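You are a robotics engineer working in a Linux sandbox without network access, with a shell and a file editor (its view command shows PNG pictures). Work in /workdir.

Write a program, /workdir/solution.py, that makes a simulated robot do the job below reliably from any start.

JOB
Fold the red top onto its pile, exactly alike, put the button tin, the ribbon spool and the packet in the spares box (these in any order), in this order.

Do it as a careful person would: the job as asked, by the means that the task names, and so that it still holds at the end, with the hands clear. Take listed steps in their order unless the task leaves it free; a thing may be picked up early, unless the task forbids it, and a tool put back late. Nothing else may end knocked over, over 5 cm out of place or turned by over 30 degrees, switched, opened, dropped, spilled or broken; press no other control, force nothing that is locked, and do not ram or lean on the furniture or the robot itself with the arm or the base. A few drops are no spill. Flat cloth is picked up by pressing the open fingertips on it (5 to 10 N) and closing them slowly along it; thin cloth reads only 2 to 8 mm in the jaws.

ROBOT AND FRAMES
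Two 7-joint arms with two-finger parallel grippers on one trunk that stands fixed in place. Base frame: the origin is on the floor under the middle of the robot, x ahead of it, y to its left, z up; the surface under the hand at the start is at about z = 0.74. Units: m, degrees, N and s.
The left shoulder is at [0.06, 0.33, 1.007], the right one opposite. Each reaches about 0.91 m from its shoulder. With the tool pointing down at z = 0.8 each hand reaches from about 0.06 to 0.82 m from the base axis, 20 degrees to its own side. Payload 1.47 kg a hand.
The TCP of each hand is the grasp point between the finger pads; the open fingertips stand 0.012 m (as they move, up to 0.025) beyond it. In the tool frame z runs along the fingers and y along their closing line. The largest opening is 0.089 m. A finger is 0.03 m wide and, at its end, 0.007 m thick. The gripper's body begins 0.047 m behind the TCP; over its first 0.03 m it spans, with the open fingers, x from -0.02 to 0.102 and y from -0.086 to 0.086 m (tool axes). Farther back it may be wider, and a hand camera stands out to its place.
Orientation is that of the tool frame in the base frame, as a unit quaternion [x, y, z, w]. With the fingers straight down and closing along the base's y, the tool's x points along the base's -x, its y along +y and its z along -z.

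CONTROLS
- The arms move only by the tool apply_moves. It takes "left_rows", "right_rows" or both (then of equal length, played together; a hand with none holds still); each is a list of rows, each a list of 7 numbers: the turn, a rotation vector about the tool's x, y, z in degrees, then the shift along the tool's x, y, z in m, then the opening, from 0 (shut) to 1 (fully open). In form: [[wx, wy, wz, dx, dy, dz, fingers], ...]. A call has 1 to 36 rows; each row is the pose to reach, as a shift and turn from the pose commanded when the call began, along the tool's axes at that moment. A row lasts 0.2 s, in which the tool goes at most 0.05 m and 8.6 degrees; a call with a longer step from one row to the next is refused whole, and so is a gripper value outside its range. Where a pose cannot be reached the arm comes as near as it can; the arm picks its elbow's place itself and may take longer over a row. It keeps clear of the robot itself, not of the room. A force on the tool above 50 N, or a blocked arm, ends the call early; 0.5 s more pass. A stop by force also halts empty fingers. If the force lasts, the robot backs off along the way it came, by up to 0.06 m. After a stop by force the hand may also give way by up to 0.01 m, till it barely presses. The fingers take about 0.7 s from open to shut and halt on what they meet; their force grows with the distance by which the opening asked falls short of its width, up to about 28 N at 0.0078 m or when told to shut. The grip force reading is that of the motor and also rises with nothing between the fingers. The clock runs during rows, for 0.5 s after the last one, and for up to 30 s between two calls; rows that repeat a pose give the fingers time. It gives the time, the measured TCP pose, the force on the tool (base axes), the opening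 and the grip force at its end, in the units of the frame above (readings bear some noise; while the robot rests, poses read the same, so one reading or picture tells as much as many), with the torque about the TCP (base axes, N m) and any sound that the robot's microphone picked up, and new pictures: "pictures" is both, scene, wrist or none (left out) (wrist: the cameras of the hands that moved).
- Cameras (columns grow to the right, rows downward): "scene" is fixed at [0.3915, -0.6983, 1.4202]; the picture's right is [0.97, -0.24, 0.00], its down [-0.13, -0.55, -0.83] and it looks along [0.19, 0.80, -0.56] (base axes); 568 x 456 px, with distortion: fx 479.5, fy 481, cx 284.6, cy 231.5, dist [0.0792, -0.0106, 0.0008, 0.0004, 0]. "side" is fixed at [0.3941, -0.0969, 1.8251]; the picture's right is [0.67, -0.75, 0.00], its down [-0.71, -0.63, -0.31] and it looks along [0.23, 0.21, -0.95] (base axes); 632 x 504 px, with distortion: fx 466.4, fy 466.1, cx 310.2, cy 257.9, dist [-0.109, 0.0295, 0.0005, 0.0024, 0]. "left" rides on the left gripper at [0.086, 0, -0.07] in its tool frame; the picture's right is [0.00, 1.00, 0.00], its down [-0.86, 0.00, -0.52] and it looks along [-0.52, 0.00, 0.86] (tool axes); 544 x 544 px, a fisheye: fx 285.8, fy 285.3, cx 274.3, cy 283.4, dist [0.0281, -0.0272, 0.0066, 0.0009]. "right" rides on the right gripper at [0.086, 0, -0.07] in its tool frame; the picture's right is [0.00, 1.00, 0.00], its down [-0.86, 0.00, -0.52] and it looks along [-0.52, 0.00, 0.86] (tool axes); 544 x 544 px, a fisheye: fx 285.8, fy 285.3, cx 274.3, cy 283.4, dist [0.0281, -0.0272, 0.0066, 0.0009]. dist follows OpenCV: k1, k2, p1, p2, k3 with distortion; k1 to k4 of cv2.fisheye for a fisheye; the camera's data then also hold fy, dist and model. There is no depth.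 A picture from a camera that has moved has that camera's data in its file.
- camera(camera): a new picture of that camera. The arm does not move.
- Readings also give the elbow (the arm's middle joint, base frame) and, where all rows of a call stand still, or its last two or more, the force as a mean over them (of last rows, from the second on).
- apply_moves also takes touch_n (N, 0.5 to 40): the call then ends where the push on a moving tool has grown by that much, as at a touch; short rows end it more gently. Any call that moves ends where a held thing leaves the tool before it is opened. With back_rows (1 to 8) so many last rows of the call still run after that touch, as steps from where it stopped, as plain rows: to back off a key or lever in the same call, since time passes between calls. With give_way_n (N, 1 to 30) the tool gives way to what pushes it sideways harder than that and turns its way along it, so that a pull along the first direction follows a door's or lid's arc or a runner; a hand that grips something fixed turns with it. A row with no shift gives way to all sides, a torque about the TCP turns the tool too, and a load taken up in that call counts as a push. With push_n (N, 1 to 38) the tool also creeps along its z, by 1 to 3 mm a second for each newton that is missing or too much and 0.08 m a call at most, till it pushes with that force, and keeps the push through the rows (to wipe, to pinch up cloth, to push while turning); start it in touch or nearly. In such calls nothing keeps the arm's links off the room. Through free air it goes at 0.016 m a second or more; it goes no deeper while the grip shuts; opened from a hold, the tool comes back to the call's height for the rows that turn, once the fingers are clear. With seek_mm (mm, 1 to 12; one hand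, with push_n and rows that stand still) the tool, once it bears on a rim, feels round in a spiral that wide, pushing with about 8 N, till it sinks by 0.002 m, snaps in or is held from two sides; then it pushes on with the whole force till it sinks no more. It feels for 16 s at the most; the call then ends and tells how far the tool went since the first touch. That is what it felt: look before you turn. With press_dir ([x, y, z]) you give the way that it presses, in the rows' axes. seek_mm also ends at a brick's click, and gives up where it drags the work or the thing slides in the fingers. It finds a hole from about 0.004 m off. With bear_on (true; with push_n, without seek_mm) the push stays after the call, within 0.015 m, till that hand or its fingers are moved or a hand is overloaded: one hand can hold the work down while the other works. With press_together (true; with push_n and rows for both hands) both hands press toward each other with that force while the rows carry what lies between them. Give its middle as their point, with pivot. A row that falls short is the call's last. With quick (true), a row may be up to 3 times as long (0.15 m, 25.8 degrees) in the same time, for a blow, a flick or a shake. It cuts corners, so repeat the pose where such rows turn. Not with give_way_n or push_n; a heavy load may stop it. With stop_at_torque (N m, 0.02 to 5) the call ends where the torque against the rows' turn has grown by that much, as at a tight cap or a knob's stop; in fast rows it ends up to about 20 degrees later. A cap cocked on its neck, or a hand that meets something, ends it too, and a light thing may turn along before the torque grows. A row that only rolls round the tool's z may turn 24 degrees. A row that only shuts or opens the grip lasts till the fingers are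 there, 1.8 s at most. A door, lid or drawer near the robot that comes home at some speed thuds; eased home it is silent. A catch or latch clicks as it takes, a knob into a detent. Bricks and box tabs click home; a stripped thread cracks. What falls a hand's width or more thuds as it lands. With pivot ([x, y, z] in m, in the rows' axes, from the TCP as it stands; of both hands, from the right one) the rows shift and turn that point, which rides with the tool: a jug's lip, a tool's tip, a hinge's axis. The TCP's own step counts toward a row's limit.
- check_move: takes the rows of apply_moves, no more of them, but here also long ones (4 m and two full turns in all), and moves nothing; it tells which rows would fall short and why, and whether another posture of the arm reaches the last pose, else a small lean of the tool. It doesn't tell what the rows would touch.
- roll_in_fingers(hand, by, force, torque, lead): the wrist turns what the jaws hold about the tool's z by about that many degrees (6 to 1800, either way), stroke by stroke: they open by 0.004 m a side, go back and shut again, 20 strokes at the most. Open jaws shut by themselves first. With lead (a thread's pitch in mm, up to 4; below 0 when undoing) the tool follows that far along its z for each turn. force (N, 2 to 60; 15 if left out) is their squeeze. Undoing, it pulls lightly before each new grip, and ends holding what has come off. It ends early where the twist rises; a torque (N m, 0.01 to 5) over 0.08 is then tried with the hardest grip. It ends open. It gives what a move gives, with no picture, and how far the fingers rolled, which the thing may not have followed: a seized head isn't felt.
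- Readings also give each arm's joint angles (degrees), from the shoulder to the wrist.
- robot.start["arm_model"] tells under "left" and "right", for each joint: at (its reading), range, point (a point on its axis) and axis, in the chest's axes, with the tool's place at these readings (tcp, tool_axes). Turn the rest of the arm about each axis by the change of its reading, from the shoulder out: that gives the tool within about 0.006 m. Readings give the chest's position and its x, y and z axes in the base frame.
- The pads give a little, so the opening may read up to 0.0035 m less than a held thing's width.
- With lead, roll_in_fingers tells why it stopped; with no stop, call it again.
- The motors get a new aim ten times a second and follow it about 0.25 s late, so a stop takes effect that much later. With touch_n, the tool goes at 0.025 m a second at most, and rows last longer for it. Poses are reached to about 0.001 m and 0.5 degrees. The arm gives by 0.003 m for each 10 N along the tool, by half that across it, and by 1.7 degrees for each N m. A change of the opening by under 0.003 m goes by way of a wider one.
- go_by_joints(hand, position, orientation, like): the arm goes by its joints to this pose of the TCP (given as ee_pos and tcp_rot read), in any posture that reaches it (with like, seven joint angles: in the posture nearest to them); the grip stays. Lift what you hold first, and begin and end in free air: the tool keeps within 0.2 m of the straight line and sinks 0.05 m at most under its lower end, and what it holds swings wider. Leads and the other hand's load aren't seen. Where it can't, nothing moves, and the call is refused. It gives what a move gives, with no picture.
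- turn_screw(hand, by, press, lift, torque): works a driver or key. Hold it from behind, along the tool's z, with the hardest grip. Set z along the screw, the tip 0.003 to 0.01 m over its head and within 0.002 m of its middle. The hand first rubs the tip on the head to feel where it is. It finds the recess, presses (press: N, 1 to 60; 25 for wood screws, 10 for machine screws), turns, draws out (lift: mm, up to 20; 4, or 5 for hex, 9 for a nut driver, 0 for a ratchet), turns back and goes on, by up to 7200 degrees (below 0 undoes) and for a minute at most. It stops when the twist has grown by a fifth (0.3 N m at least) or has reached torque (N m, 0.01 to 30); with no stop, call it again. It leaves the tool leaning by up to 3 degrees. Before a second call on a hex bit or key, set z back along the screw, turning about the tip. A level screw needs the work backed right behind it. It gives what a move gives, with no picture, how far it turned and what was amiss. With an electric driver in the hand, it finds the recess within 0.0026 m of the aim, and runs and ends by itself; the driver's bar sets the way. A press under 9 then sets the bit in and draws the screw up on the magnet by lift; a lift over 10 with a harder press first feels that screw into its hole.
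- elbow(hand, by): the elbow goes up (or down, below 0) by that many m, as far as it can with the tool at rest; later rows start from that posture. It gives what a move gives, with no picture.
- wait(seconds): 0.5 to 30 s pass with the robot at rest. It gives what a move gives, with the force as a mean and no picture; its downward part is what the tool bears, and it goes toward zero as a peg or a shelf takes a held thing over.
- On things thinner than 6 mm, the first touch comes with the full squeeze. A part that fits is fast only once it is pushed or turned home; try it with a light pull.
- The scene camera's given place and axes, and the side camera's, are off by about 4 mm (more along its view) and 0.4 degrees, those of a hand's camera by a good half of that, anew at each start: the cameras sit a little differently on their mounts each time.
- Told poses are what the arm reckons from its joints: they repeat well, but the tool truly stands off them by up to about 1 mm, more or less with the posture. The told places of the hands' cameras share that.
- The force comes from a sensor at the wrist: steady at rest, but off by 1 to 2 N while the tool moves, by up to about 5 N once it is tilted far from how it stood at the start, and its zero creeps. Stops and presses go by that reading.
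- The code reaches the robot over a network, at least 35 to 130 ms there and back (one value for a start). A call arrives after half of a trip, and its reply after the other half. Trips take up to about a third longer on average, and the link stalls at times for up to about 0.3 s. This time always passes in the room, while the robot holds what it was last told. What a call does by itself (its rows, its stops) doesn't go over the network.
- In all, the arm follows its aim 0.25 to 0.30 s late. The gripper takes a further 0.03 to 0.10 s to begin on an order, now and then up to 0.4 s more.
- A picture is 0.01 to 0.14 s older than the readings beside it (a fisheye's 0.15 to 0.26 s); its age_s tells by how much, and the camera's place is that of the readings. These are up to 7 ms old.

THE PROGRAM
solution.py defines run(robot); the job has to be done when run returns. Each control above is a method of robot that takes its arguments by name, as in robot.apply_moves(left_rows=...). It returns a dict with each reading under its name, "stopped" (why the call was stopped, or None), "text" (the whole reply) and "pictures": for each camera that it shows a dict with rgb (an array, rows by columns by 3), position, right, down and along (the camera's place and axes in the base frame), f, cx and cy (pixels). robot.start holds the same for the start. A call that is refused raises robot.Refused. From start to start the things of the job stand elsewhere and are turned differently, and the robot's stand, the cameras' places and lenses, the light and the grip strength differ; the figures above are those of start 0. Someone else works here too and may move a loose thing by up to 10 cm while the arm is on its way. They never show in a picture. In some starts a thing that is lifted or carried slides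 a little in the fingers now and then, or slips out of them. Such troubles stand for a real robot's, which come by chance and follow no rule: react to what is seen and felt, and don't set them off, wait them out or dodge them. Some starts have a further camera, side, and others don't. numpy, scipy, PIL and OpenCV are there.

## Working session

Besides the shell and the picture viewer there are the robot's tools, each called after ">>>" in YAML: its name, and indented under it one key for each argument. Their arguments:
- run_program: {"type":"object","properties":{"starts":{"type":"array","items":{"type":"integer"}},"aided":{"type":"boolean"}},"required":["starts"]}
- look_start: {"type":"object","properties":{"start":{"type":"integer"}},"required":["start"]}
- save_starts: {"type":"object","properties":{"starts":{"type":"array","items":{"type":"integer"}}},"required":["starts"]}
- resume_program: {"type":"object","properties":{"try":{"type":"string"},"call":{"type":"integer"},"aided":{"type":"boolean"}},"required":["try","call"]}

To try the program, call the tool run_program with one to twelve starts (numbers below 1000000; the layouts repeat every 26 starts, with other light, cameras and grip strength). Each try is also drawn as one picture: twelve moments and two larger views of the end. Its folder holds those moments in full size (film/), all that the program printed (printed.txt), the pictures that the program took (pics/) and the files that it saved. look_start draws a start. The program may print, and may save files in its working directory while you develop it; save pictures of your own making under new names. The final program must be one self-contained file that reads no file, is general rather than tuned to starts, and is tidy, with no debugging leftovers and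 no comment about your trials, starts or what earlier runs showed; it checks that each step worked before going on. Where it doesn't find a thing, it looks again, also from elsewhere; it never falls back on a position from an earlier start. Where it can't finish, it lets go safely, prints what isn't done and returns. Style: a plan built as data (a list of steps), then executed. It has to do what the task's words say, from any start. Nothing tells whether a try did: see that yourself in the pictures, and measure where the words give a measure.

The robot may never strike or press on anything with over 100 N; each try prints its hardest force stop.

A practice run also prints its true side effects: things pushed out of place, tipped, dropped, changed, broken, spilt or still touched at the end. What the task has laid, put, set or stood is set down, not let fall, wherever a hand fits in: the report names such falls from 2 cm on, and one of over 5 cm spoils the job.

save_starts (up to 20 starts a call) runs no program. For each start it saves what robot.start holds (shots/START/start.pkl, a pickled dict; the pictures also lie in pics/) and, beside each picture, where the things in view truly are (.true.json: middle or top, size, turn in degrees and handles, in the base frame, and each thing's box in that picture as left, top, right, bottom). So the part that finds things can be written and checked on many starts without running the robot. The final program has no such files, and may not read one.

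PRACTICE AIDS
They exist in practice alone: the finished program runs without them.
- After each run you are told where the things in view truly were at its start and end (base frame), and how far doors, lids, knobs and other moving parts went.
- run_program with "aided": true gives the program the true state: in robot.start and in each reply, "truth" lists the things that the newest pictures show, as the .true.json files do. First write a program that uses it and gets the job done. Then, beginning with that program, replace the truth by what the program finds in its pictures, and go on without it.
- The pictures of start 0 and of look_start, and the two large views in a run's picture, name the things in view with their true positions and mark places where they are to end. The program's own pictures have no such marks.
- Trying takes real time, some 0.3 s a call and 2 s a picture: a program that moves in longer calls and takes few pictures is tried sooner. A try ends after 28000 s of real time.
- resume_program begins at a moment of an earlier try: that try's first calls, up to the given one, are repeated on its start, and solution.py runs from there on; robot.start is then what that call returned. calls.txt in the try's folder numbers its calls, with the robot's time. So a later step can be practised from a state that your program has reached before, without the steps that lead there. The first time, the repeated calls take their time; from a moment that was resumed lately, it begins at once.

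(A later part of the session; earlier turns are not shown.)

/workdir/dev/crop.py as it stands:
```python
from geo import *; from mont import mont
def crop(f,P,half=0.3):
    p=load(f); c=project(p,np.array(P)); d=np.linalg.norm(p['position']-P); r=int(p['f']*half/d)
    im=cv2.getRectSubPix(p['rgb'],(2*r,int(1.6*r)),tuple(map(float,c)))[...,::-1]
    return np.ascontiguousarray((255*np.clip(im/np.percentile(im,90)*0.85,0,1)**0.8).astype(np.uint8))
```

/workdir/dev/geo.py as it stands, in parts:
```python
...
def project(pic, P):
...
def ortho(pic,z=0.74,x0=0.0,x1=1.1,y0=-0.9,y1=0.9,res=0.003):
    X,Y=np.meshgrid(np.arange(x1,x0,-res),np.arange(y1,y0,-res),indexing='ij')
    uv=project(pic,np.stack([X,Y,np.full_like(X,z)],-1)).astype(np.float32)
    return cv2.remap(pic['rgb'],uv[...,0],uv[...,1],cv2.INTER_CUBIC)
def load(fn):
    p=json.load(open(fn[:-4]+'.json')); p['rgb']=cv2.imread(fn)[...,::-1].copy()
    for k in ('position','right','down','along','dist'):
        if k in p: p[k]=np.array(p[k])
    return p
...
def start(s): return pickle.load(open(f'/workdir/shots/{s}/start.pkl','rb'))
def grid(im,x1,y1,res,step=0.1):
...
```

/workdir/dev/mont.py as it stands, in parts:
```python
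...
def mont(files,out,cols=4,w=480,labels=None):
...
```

```bash
cd /workdir/dev; cat > show.py <<'E'
"""show.py RUN idx [starts]: a.png = cloth stages (chosen indices of the looks after the first lay; E = on the pile; S = from the scene camera)"""
import sys,glob,re,subprocess,os
from geo import *; from mont import mont; from fin import fin,br,PILES
run=sys.argv[1]; D=sorted(glob.glob(f'/workdir/runs/{run}_start*'),key=lambda d:int(re.search(r'start(\d+)',d).group(1)))
if len(sys.argv)>3: D=[d for d in D if d.split('start')[1] in sys.argv[3].split(',')]
idx=sys.argv[2].split(','); A=[];L=[]; w=int(os.environ.get('W',300)); res=0.6/w
pos=lambda f:np.array(json.load(open(f[:-3]+'json'))['position'])
for d in D:
    s=int(re.search(r'start(\d+)',d).group(1)); P=PILES[s%26]
    r=[f for f in sorted(glob.glob(d+'/pics/*_right.png'))[1:] if np.linalg.norm(pos(f)[:2]-(P[0]+0.066,P[1]))<0.05 and abs(pos(f)[2]-1.144)<0.01]
    l=[f for f in sorted(glob.glob(d+'/pics/*_left.png'))[1:] if pos(f)[2]>1.21][2:]
    for i in idx:
        im,lab=np.zeros((w,w,3),np.uint8),''
        if i=='E':
            if len(r)>1 or (r and os.environ.get('R')): im=fin(r[-1],z=0.828,half=0.16); lab=r[-1][-13:-10]
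        elif i=='S':
            f=sorted(glob.glob(d+'/pics/*_scene.png'))[-1]; p=load(f); c=project(p,[*P[:2],0.8]); n=int(p['f']*0.36/np.linalg.norm(p['position']-[*P[:2],0.8]))
            im=br(cv2.getRectSubPix(p['rgb'],(n,n),tuple(map(float,c)))[...,::-1])
        elif -len(l)<=int(i)<len(l):
            p=load(l[int(i)]); y=p['position'][1]; X0=0.28 if p['position'][0]>0.65 else 0.16
            im=grid(br(ortho(p,z=0.745,x0=X0,x1=X0+0.6,y0=y-0.3,y1=y+0.3,res=res)[...,::-1]),X0+0.6,y+0.3,res); lab=l[int(i)][-12:-9]
        A.append(im); L.append(f'{s} {lab}')
mont(A,'/workdir/dev/'+os.environ.get('O','a')+'.png',max(1,(1800//w)//len(idx))*len(idx),w,L)
E
W=300 python show.py 021 0,1,2; for s in 31 33 36 37 38 41; do echo == $s; tail -9 ../runs/021_start$s/log.txt | grep -v '^ *[~^]' | cut -c1-330; done
```

```text
== 31
[side] 105/885 [0.363, 0.341] -23.812 [[0.145, 0.138, 0.101, 0.061, 0.023], [0.161, 0.115, 0.139, 0.177, 0.063]]
[shut] 110/918 l:[0.545,0.407,0.741] y156 l[0,0] Fz4 w0.0 j16
ion.py", line 758, in fold_in
    self.nip({"left": Nip(anchor, outward, yaw, UPRIGHT)})
  File "solution.py", line 658, in nip
    raise Trouble("the fingers caught too little cloth")
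<run_path>.Trouble: the fingers caught too little cloth

== 33
ms.rise(0.9)
  File "solution.py", line 190, in rise
    self.move(low)
  File "solution.py", line 170, in move
    raise Slipped(stopped)
<run_path>.Slipped: stopped in row 3 (left hand): the held thing left the tool; the commanded pose is now the measured one

== 36
s.rise(0.9)
  File "solution.py", line 190, in rise
    self.move(low)
  File "solution.py", line 170, in move
    raise Slipped(stopped)
<run_path>.Slipped: stopped in row 3 (right hand): the held thing left the tool; the commanded pose is now the measured one

== 37
s.rise(0.9)
  File "solution.py", line 190, in rise
    self.move(low)
  File "solution.py", line 170, in move
    raise Slipped(stopped)
<run_path>.Slipped: stopped in row 3 (right hand): the held thing left the tool; the commanded pose is now the measured one

== 38
ms.rise(0.9)
  File "solution.py", line 190, in rise
    self.move(low)
  File "solution.py", line 170, in move
    raise Slipped(stopped)
<run_path>.Slipped: stopped in row 3 (left hand): the held thing left the tool; the commanded pose is now the measured one

== 41
s.rise(0.9)
  File "solution.py", line 190, in rise
    self.move(low)
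  File "solution.py", line 170, in move
    raise Slipped(stopped)
<run_path>.Slipped: stopped in row 3 (right hand): the held thing left the tool; the commanded pose is now the measured one
```

View /workdir/dev/a.png

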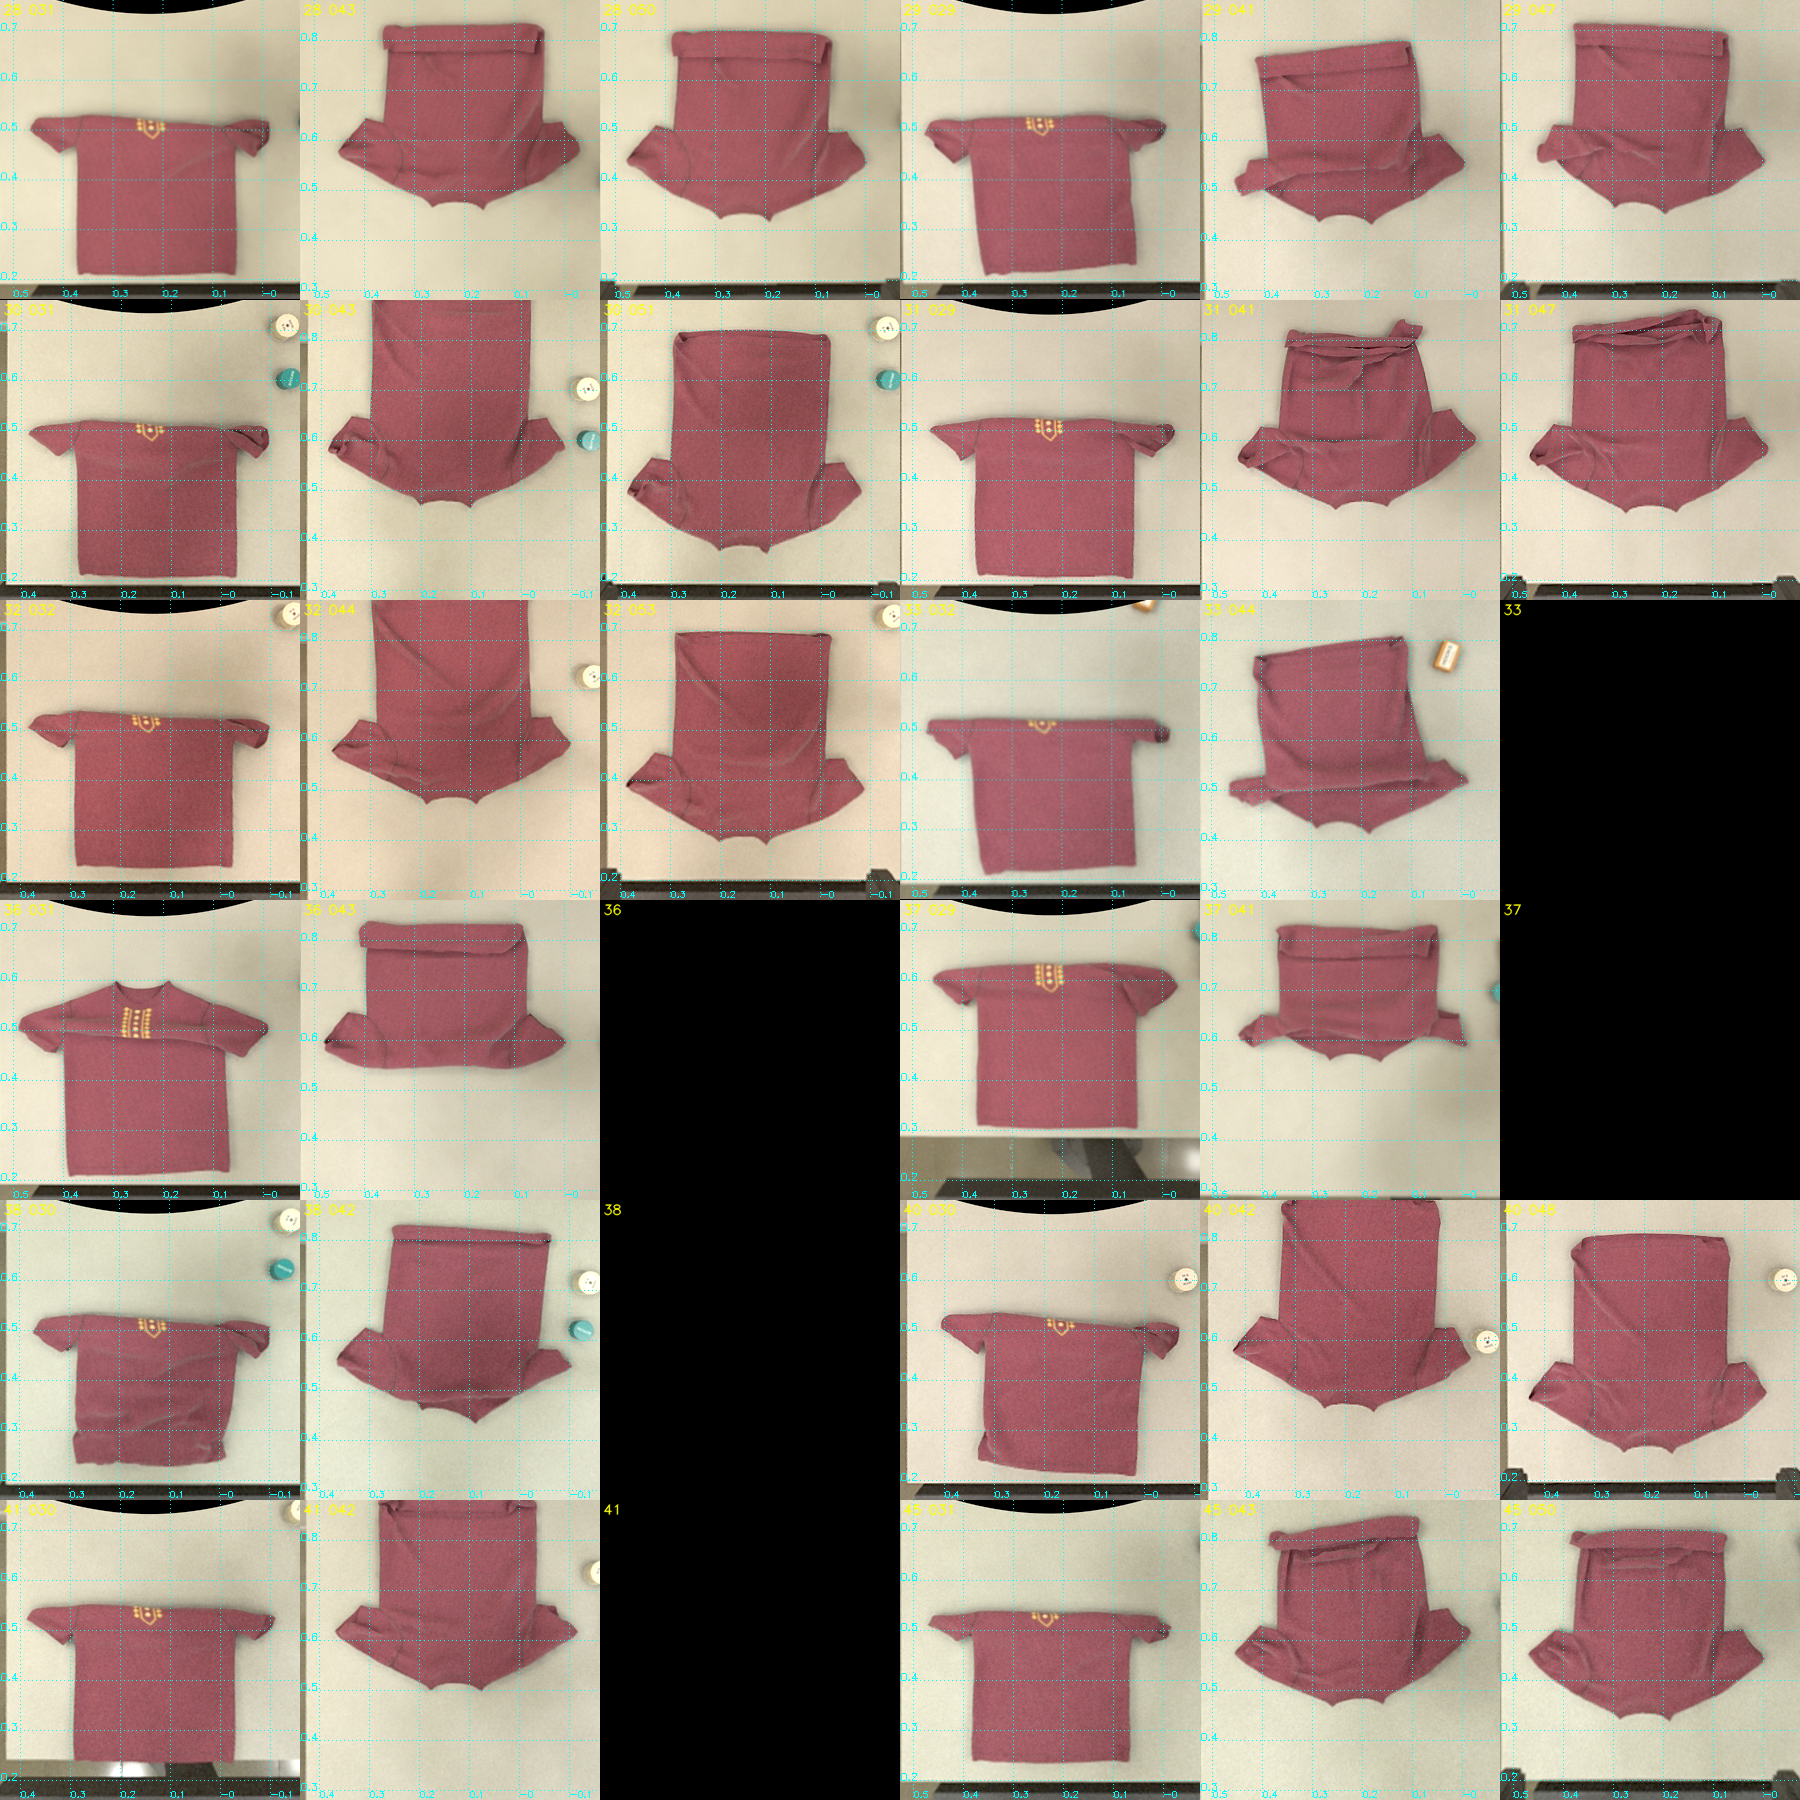

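```bash
cd /workdir/dev; W=225 python show.py 021 2,3,4,5,-2,-1,E,S 28,29,30,32,40,45; for s in 30 32 40; do echo == $s; grep -E '^\[(side|flat|packet|taut)|TEXT' ../runs/021_start$s/log.txt | cut -c1-250; done; grep -E 'taut|shut' ../runs/021_start36/log.txt | head -3
```

```text
== 30
[taut] 33/200 l:[0.42,0.373,1.14] y60 l[0,0] Fz0 w3.3 j-27 r:[0.42,-0.089,1.14] y220 l[0,0] Fz-0 w3.0 j19 0.231 3.7
[flat] 48/335 [0.517, 0.133] 181.023 0.311 0.157
[flat] 72/545 [0.468, 0.14] 0.0 0.43
[flat] 86/683 [0.258, 0.141] -0.274 0.442 0.154 0.219 0.243
[side] 104/825 [0.257, 0.171] -4.697 [[0.064, 0.069, 0.073, 0.086, 0.094], [0.177, 0.238, 0.157, 0.154, 0.155]]
[side] 118/936 [0.255, 0.119] 2.243 [[0.066, 0.073, 0.077, 0.085, 0.094], [0.113, 0.11, 0.108, 0.112, 0.116]]
[side] 132/1094 [0.258, 0.118] 0.896 [[0.062, 0.069, 0.076, 0.085, 0.093], [0.117, 0.114, 0.105, 0.089, 0.062]]
[packet] 154/1296 0.189 0.214 0.008 0.19
== 32
[taut] 32/238 l:[0.42,0.377,1.14] y60 l[0,0] Fz-0 w3.4 j-36 r:[0.42,-0.099,1.14] y220 l[0,0] Fz-1 w2.7 j20 0.238 5.0
[flat] 47/354 [0.533, 0.134] 180.545 0.307 0.157
[flat] 73/584 [0.474, 0.123] 2.691 0.415
[flat] 86/687 [0.277, 0.144] -1.111 0.419 0.15 0.226 0.242
[side] 102/809 [0.28, 0.18] -6.675 [[0.081, 0.083, 0.078, 0.095, 0.108], [0.186, 0.222, 0.152, 0.15, 0.153]]
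[side] 115/904 [0.28, 0.175] -5.321 [[0.078, 0.079, 0.076, 0.065, 0.048], [0.182, 0.227, 0.152, 0.15, 0.153]]
[side] 128/1043 [0.273, 0.123] 2.13 [[0.074, 0.076, 0.073, 0.062, 0.046], [0.101, 0.1, 0.103, 0.118, 0.126]]
[side] 141/1181 [0.274, 0.131] -1.538 [[0.078, 0.078, 0.072, 0.062, 0.047], [0.096, 0.1, 0.098, 0.088, 0.069]]
[packet] 162/1351 0.195 0.207 0.019 0.18
== 40
[taut] 31/210 l:[0.42,0.418,1.14] y60 l[0,0] Fz-0 w4.0 j142 r:[0.42,-0.044,1.14] y220 l[0,0] Fz-0 w3.5 j24 0.231 4.8
[flat] 45/336 [0.527, 0.164] 179.043 0.311 0.153
[flat] 68/554 [0.462, 0.187] -3.038 0.431
[flat] 80/663 [0.258, 0.186] -0.071 0.434 0.152 0.228 0.242
[side] 97/784 [0.259, 0.198] -1.942 [[0.062, 0.067, 0.075, 0.086, 0.095], [0.173, 0.232, 0.153, 0.153, 0.157]]
[side] 111/886 [0.255, 0.145] 5.537 [[0.058, 0.071, 0.076, 0.087, 0.096], [0.118, 0.114, 0.106, 0.11, 0.115]]
[side] 123/1024 [0.255, 0.145] 3.796 [[0.056, 0.066, 0.073, 0.088, 0.094], [0.122, 0.117, 0.109, 0.094, 0.068]]
[packet] 145/1222 0.189 0.205 0.005 0.195
[shut] 23/91 l:[0.333,-0.003,0.748] y174 l[20,-3] Fz5 w4.1 j50 r:[0.475,0.111,0.747] y137 l[-14,14] Fz6 w3.1 j15
[taut] 31/239 l:[0.42,0.47,1.14] y60 l[0,0] Fz-0 w3.6 j-49 r:[0.42,-0.02,1.14] y220 l[0,0] Fz-0 w3.1 j24 0.245 7.0
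[shut] 54/414 l:[0.24,0.358,0.746] y227 l[-10,-11] Fz6 w3.1 j17 r:[0.25,0.107,0.746] y137 l[-11,11] Fz6 w3.6 j-10
```

View /workdir/dev/a.png

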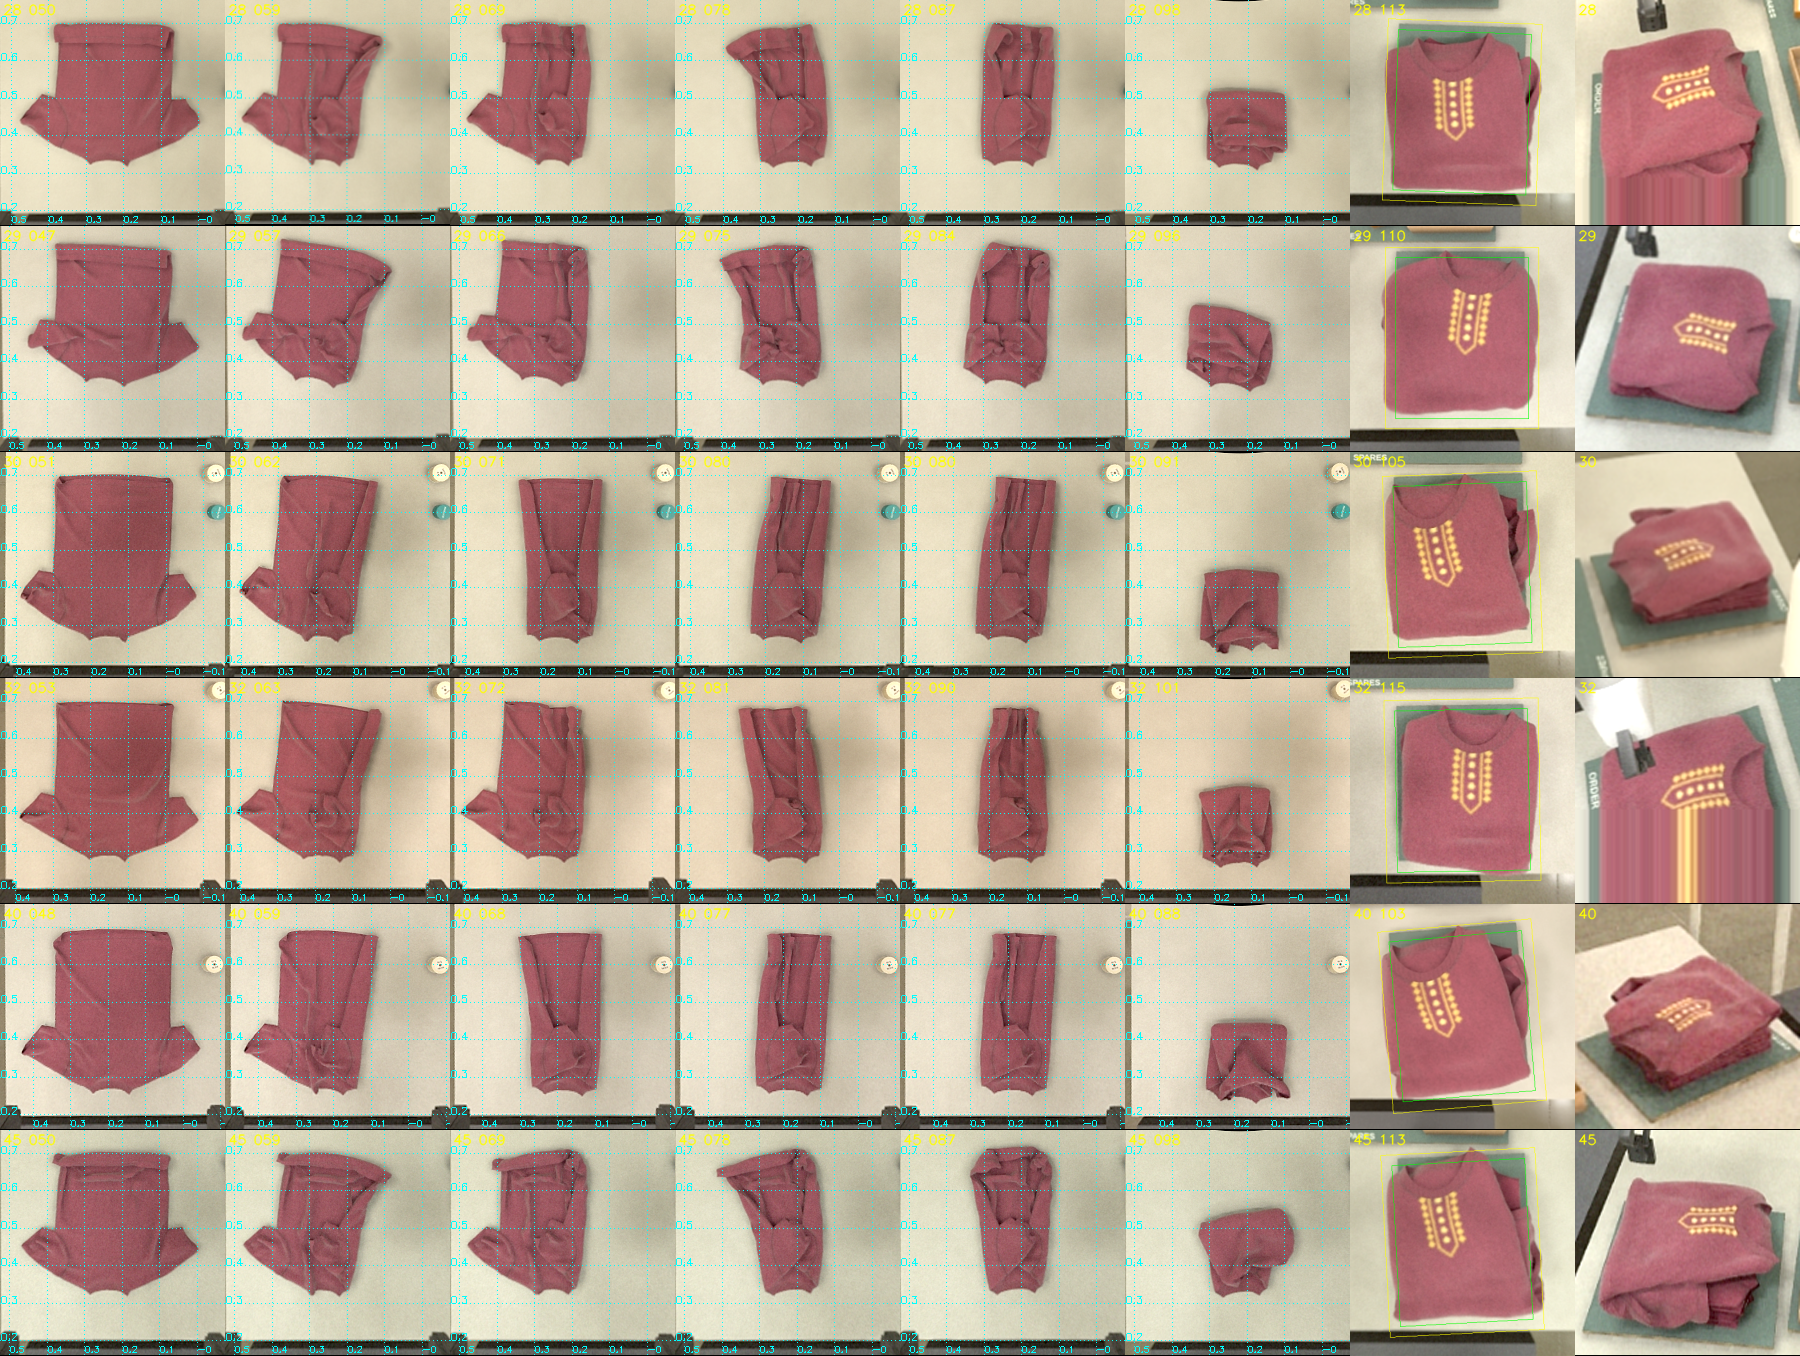

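```bash
cd /workdir/dev; for s in 28 29 30 32 40 45; do echo == $s; grep -A7 -E '^\[packet' ../runs/021_start$s/log.txt | grep -v release | cut -c1-200 | head -5; done; python - <<'E'
from crop import *
import glob
A=[];L=[]
for s in (28,29,30,32,40,45):
    f=sorted(glob.glob(f'../runs/021_start{s}/pics/*_scene.png'))[-2]
    y={28:.22,29:.22,30:.13,32:.13,40:.16,45:.22}[s]
    A.append(crop(f,[0.33,y,0.93],0.2)); L.append(str(s))
for s in (28,29,30,32,40,45):
    f=[f for f in sorted(glob.glob(f'../runs/021_start{s}/pics/*_left.png'))][-1]
    y={28:.22,29:.24,30:.13,32:.15,40:.16,45:.2}[s]
    A.append(crop(f,[0.39,y,0.75],0.2)); L.append(str(s))
mont(A,'a.png',6,300,L)
E
```

```text
== 28
[packet] 152/1326 0.195 0.2 0.016 0.205
[shut] 164/1403 l:[0.489,0.286,0.748] y266 l[0,-12] Fz5 w7.2 j-24 r:[0.48,0.127,0.749] y86 l[1,12] Fz5 w7.2 j0
[hang] 166/1465 l:[0.378,0.294,1.043] y266 l[-1,-12] Fz-0 w6.8 j-19 r:[0.367,0.134,1.043] y86 l[1,12] Fz-0 w6.8 j-0 scene
   top [[0.355,0.275,0.851],[0.343,0.118,0.856],[0.391,0.239,0.96],[0.369,0.176,0.923]] neck [0.394, 0.217, 0.84] open 0.1 z 1.062
[end] 184/1693 scene
== 29
[packet] 150/1299 0.196 0.201 0.005 0.215
[shut] 160/1376 l:[0.526,0.329,0.749] y254 l[-4,-12] Fz6 w6.1 j-26 r:[0.479,0.165,0.75] y73 l[4,12] Fz6 w7.2 j-9
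[hang] 163/1434 l:[0.42,0.361,1.047] y253 l[-3,-11] Fz-0 w5.1 j-28 r:[0.37,0.197,1.047] y73 l[3,11] Fz-0 w7.2 j-13 scene
   top [[0.387,0.36,0.887],[0.36,0.212,0.852],[0.395,0.274,0.946],[0.403,0.304,0.885]] neck [0.397, 0.233, 0.846] open 0.11 z 1.065
[end] 179/1649 scene
== 30
[packet] 154/1296 0.189 0.214 0.008 0.19
[shut] 164/1377 l:[0.412,0.203,0.75] y271 l[0,-12] Fz6 w6.7 j-20 r:[0.417,0.057,0.751] y91 l[0,12] Fz5 w7.8 j7
[hang] 167/1471 l:[0.301,0.2,1.049] y271 l[0,-12] Fz-0 w6.3 j-8 r:[0.303,0.054,1.049] y91 l[0,12] Fz-0 w7.0 j10 scene
   top [[0.274,0.194,0.867],[0.257,0.056,0.88],[0.297,0.141,0.961],[0.3,0.104,0.946]] neck [0.315, 0.153, 0.844] open 0.09 z 1.067
[end] 185/1790 scene
== 32
[packet] 162/1351 0.195 0.207 0.019 0.18
[shut] 172/1439 l:[0.437,0.214,0.749] y269 l[0,-12] Fz5 w4.9 j-6 r:[0.438,0.078,0.753] y89 l[0,12] Fz6 w8.4 j-9
[hang] 175/1511 l:[0.327,0.217,1.039] y268 l[0,-12] Fz-0 w4.6 j-3 r:[0.323,0.081,1.039] y88 l[0,12] Fz-0 w8.0 j-9 scene
   top [[0.299,0.183,0.867],[0.295,0.098,0.872],[0.337,0.153,0.94],[0.321,0.1,0.919]] neck [0.341, 0.129, 0.826] open 0.1 z 1.057
[end] 192/1767 scene
== 40
[packet] 145/1222 0.189 0.205 0.005 0.195
[shut] 156/1302 l:[0.406,0.236,0.751] y274 l[1,-12] Fz6 w8.0 j-22 r:[0.417,0.087,0.75] y94 l[-1,12] Fz5 w6.7 j-5
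[hang] 158/1359 l:[0.294,0.228,1.045] y274 l[1,-12] Fz-0 w7.2 j-8 r:[0.304,0.078,1.045] y94 l[-1,12] Fz-1 w6.4 j-4 scene
   top [[0.265,0.21,0.869],[0.266,0.077,0.882],[0.301,0.198,0.955],[0.296,0.13,0.938]] neck [0.301, 0.19, 0.842] open 0.09 z 1.066
[end] 176/1614 scene
== 45
[packet] 159/1412 0.207 0.211 0.009 0.229
[shut] 169/1485 l:[0.494,0.3,0.749] y276 l[2,-12] Fz6 w6.8 j-26 r:[0.516,0.118,0.747] y96 l[-1,12] Fz4 w7.6 j-0
[hang] 172/1545 l:[0.383,0.287,1.045] y276 l[1,-12] Fz-1 w6.0 j-19 r:[0.403,0.103,1.045] y96 l[-1,12] Fz-0 w7.2 j-1 scene
   top [[0.371,0.284,0.855],[0.393,0.118,0.943],[0.398,0.236,0.973],[0.403,0.159,0.95]] neck [0.408, 0.221, 0.828] open 0.11 z 1.066
[end] 190/1757 scene
```

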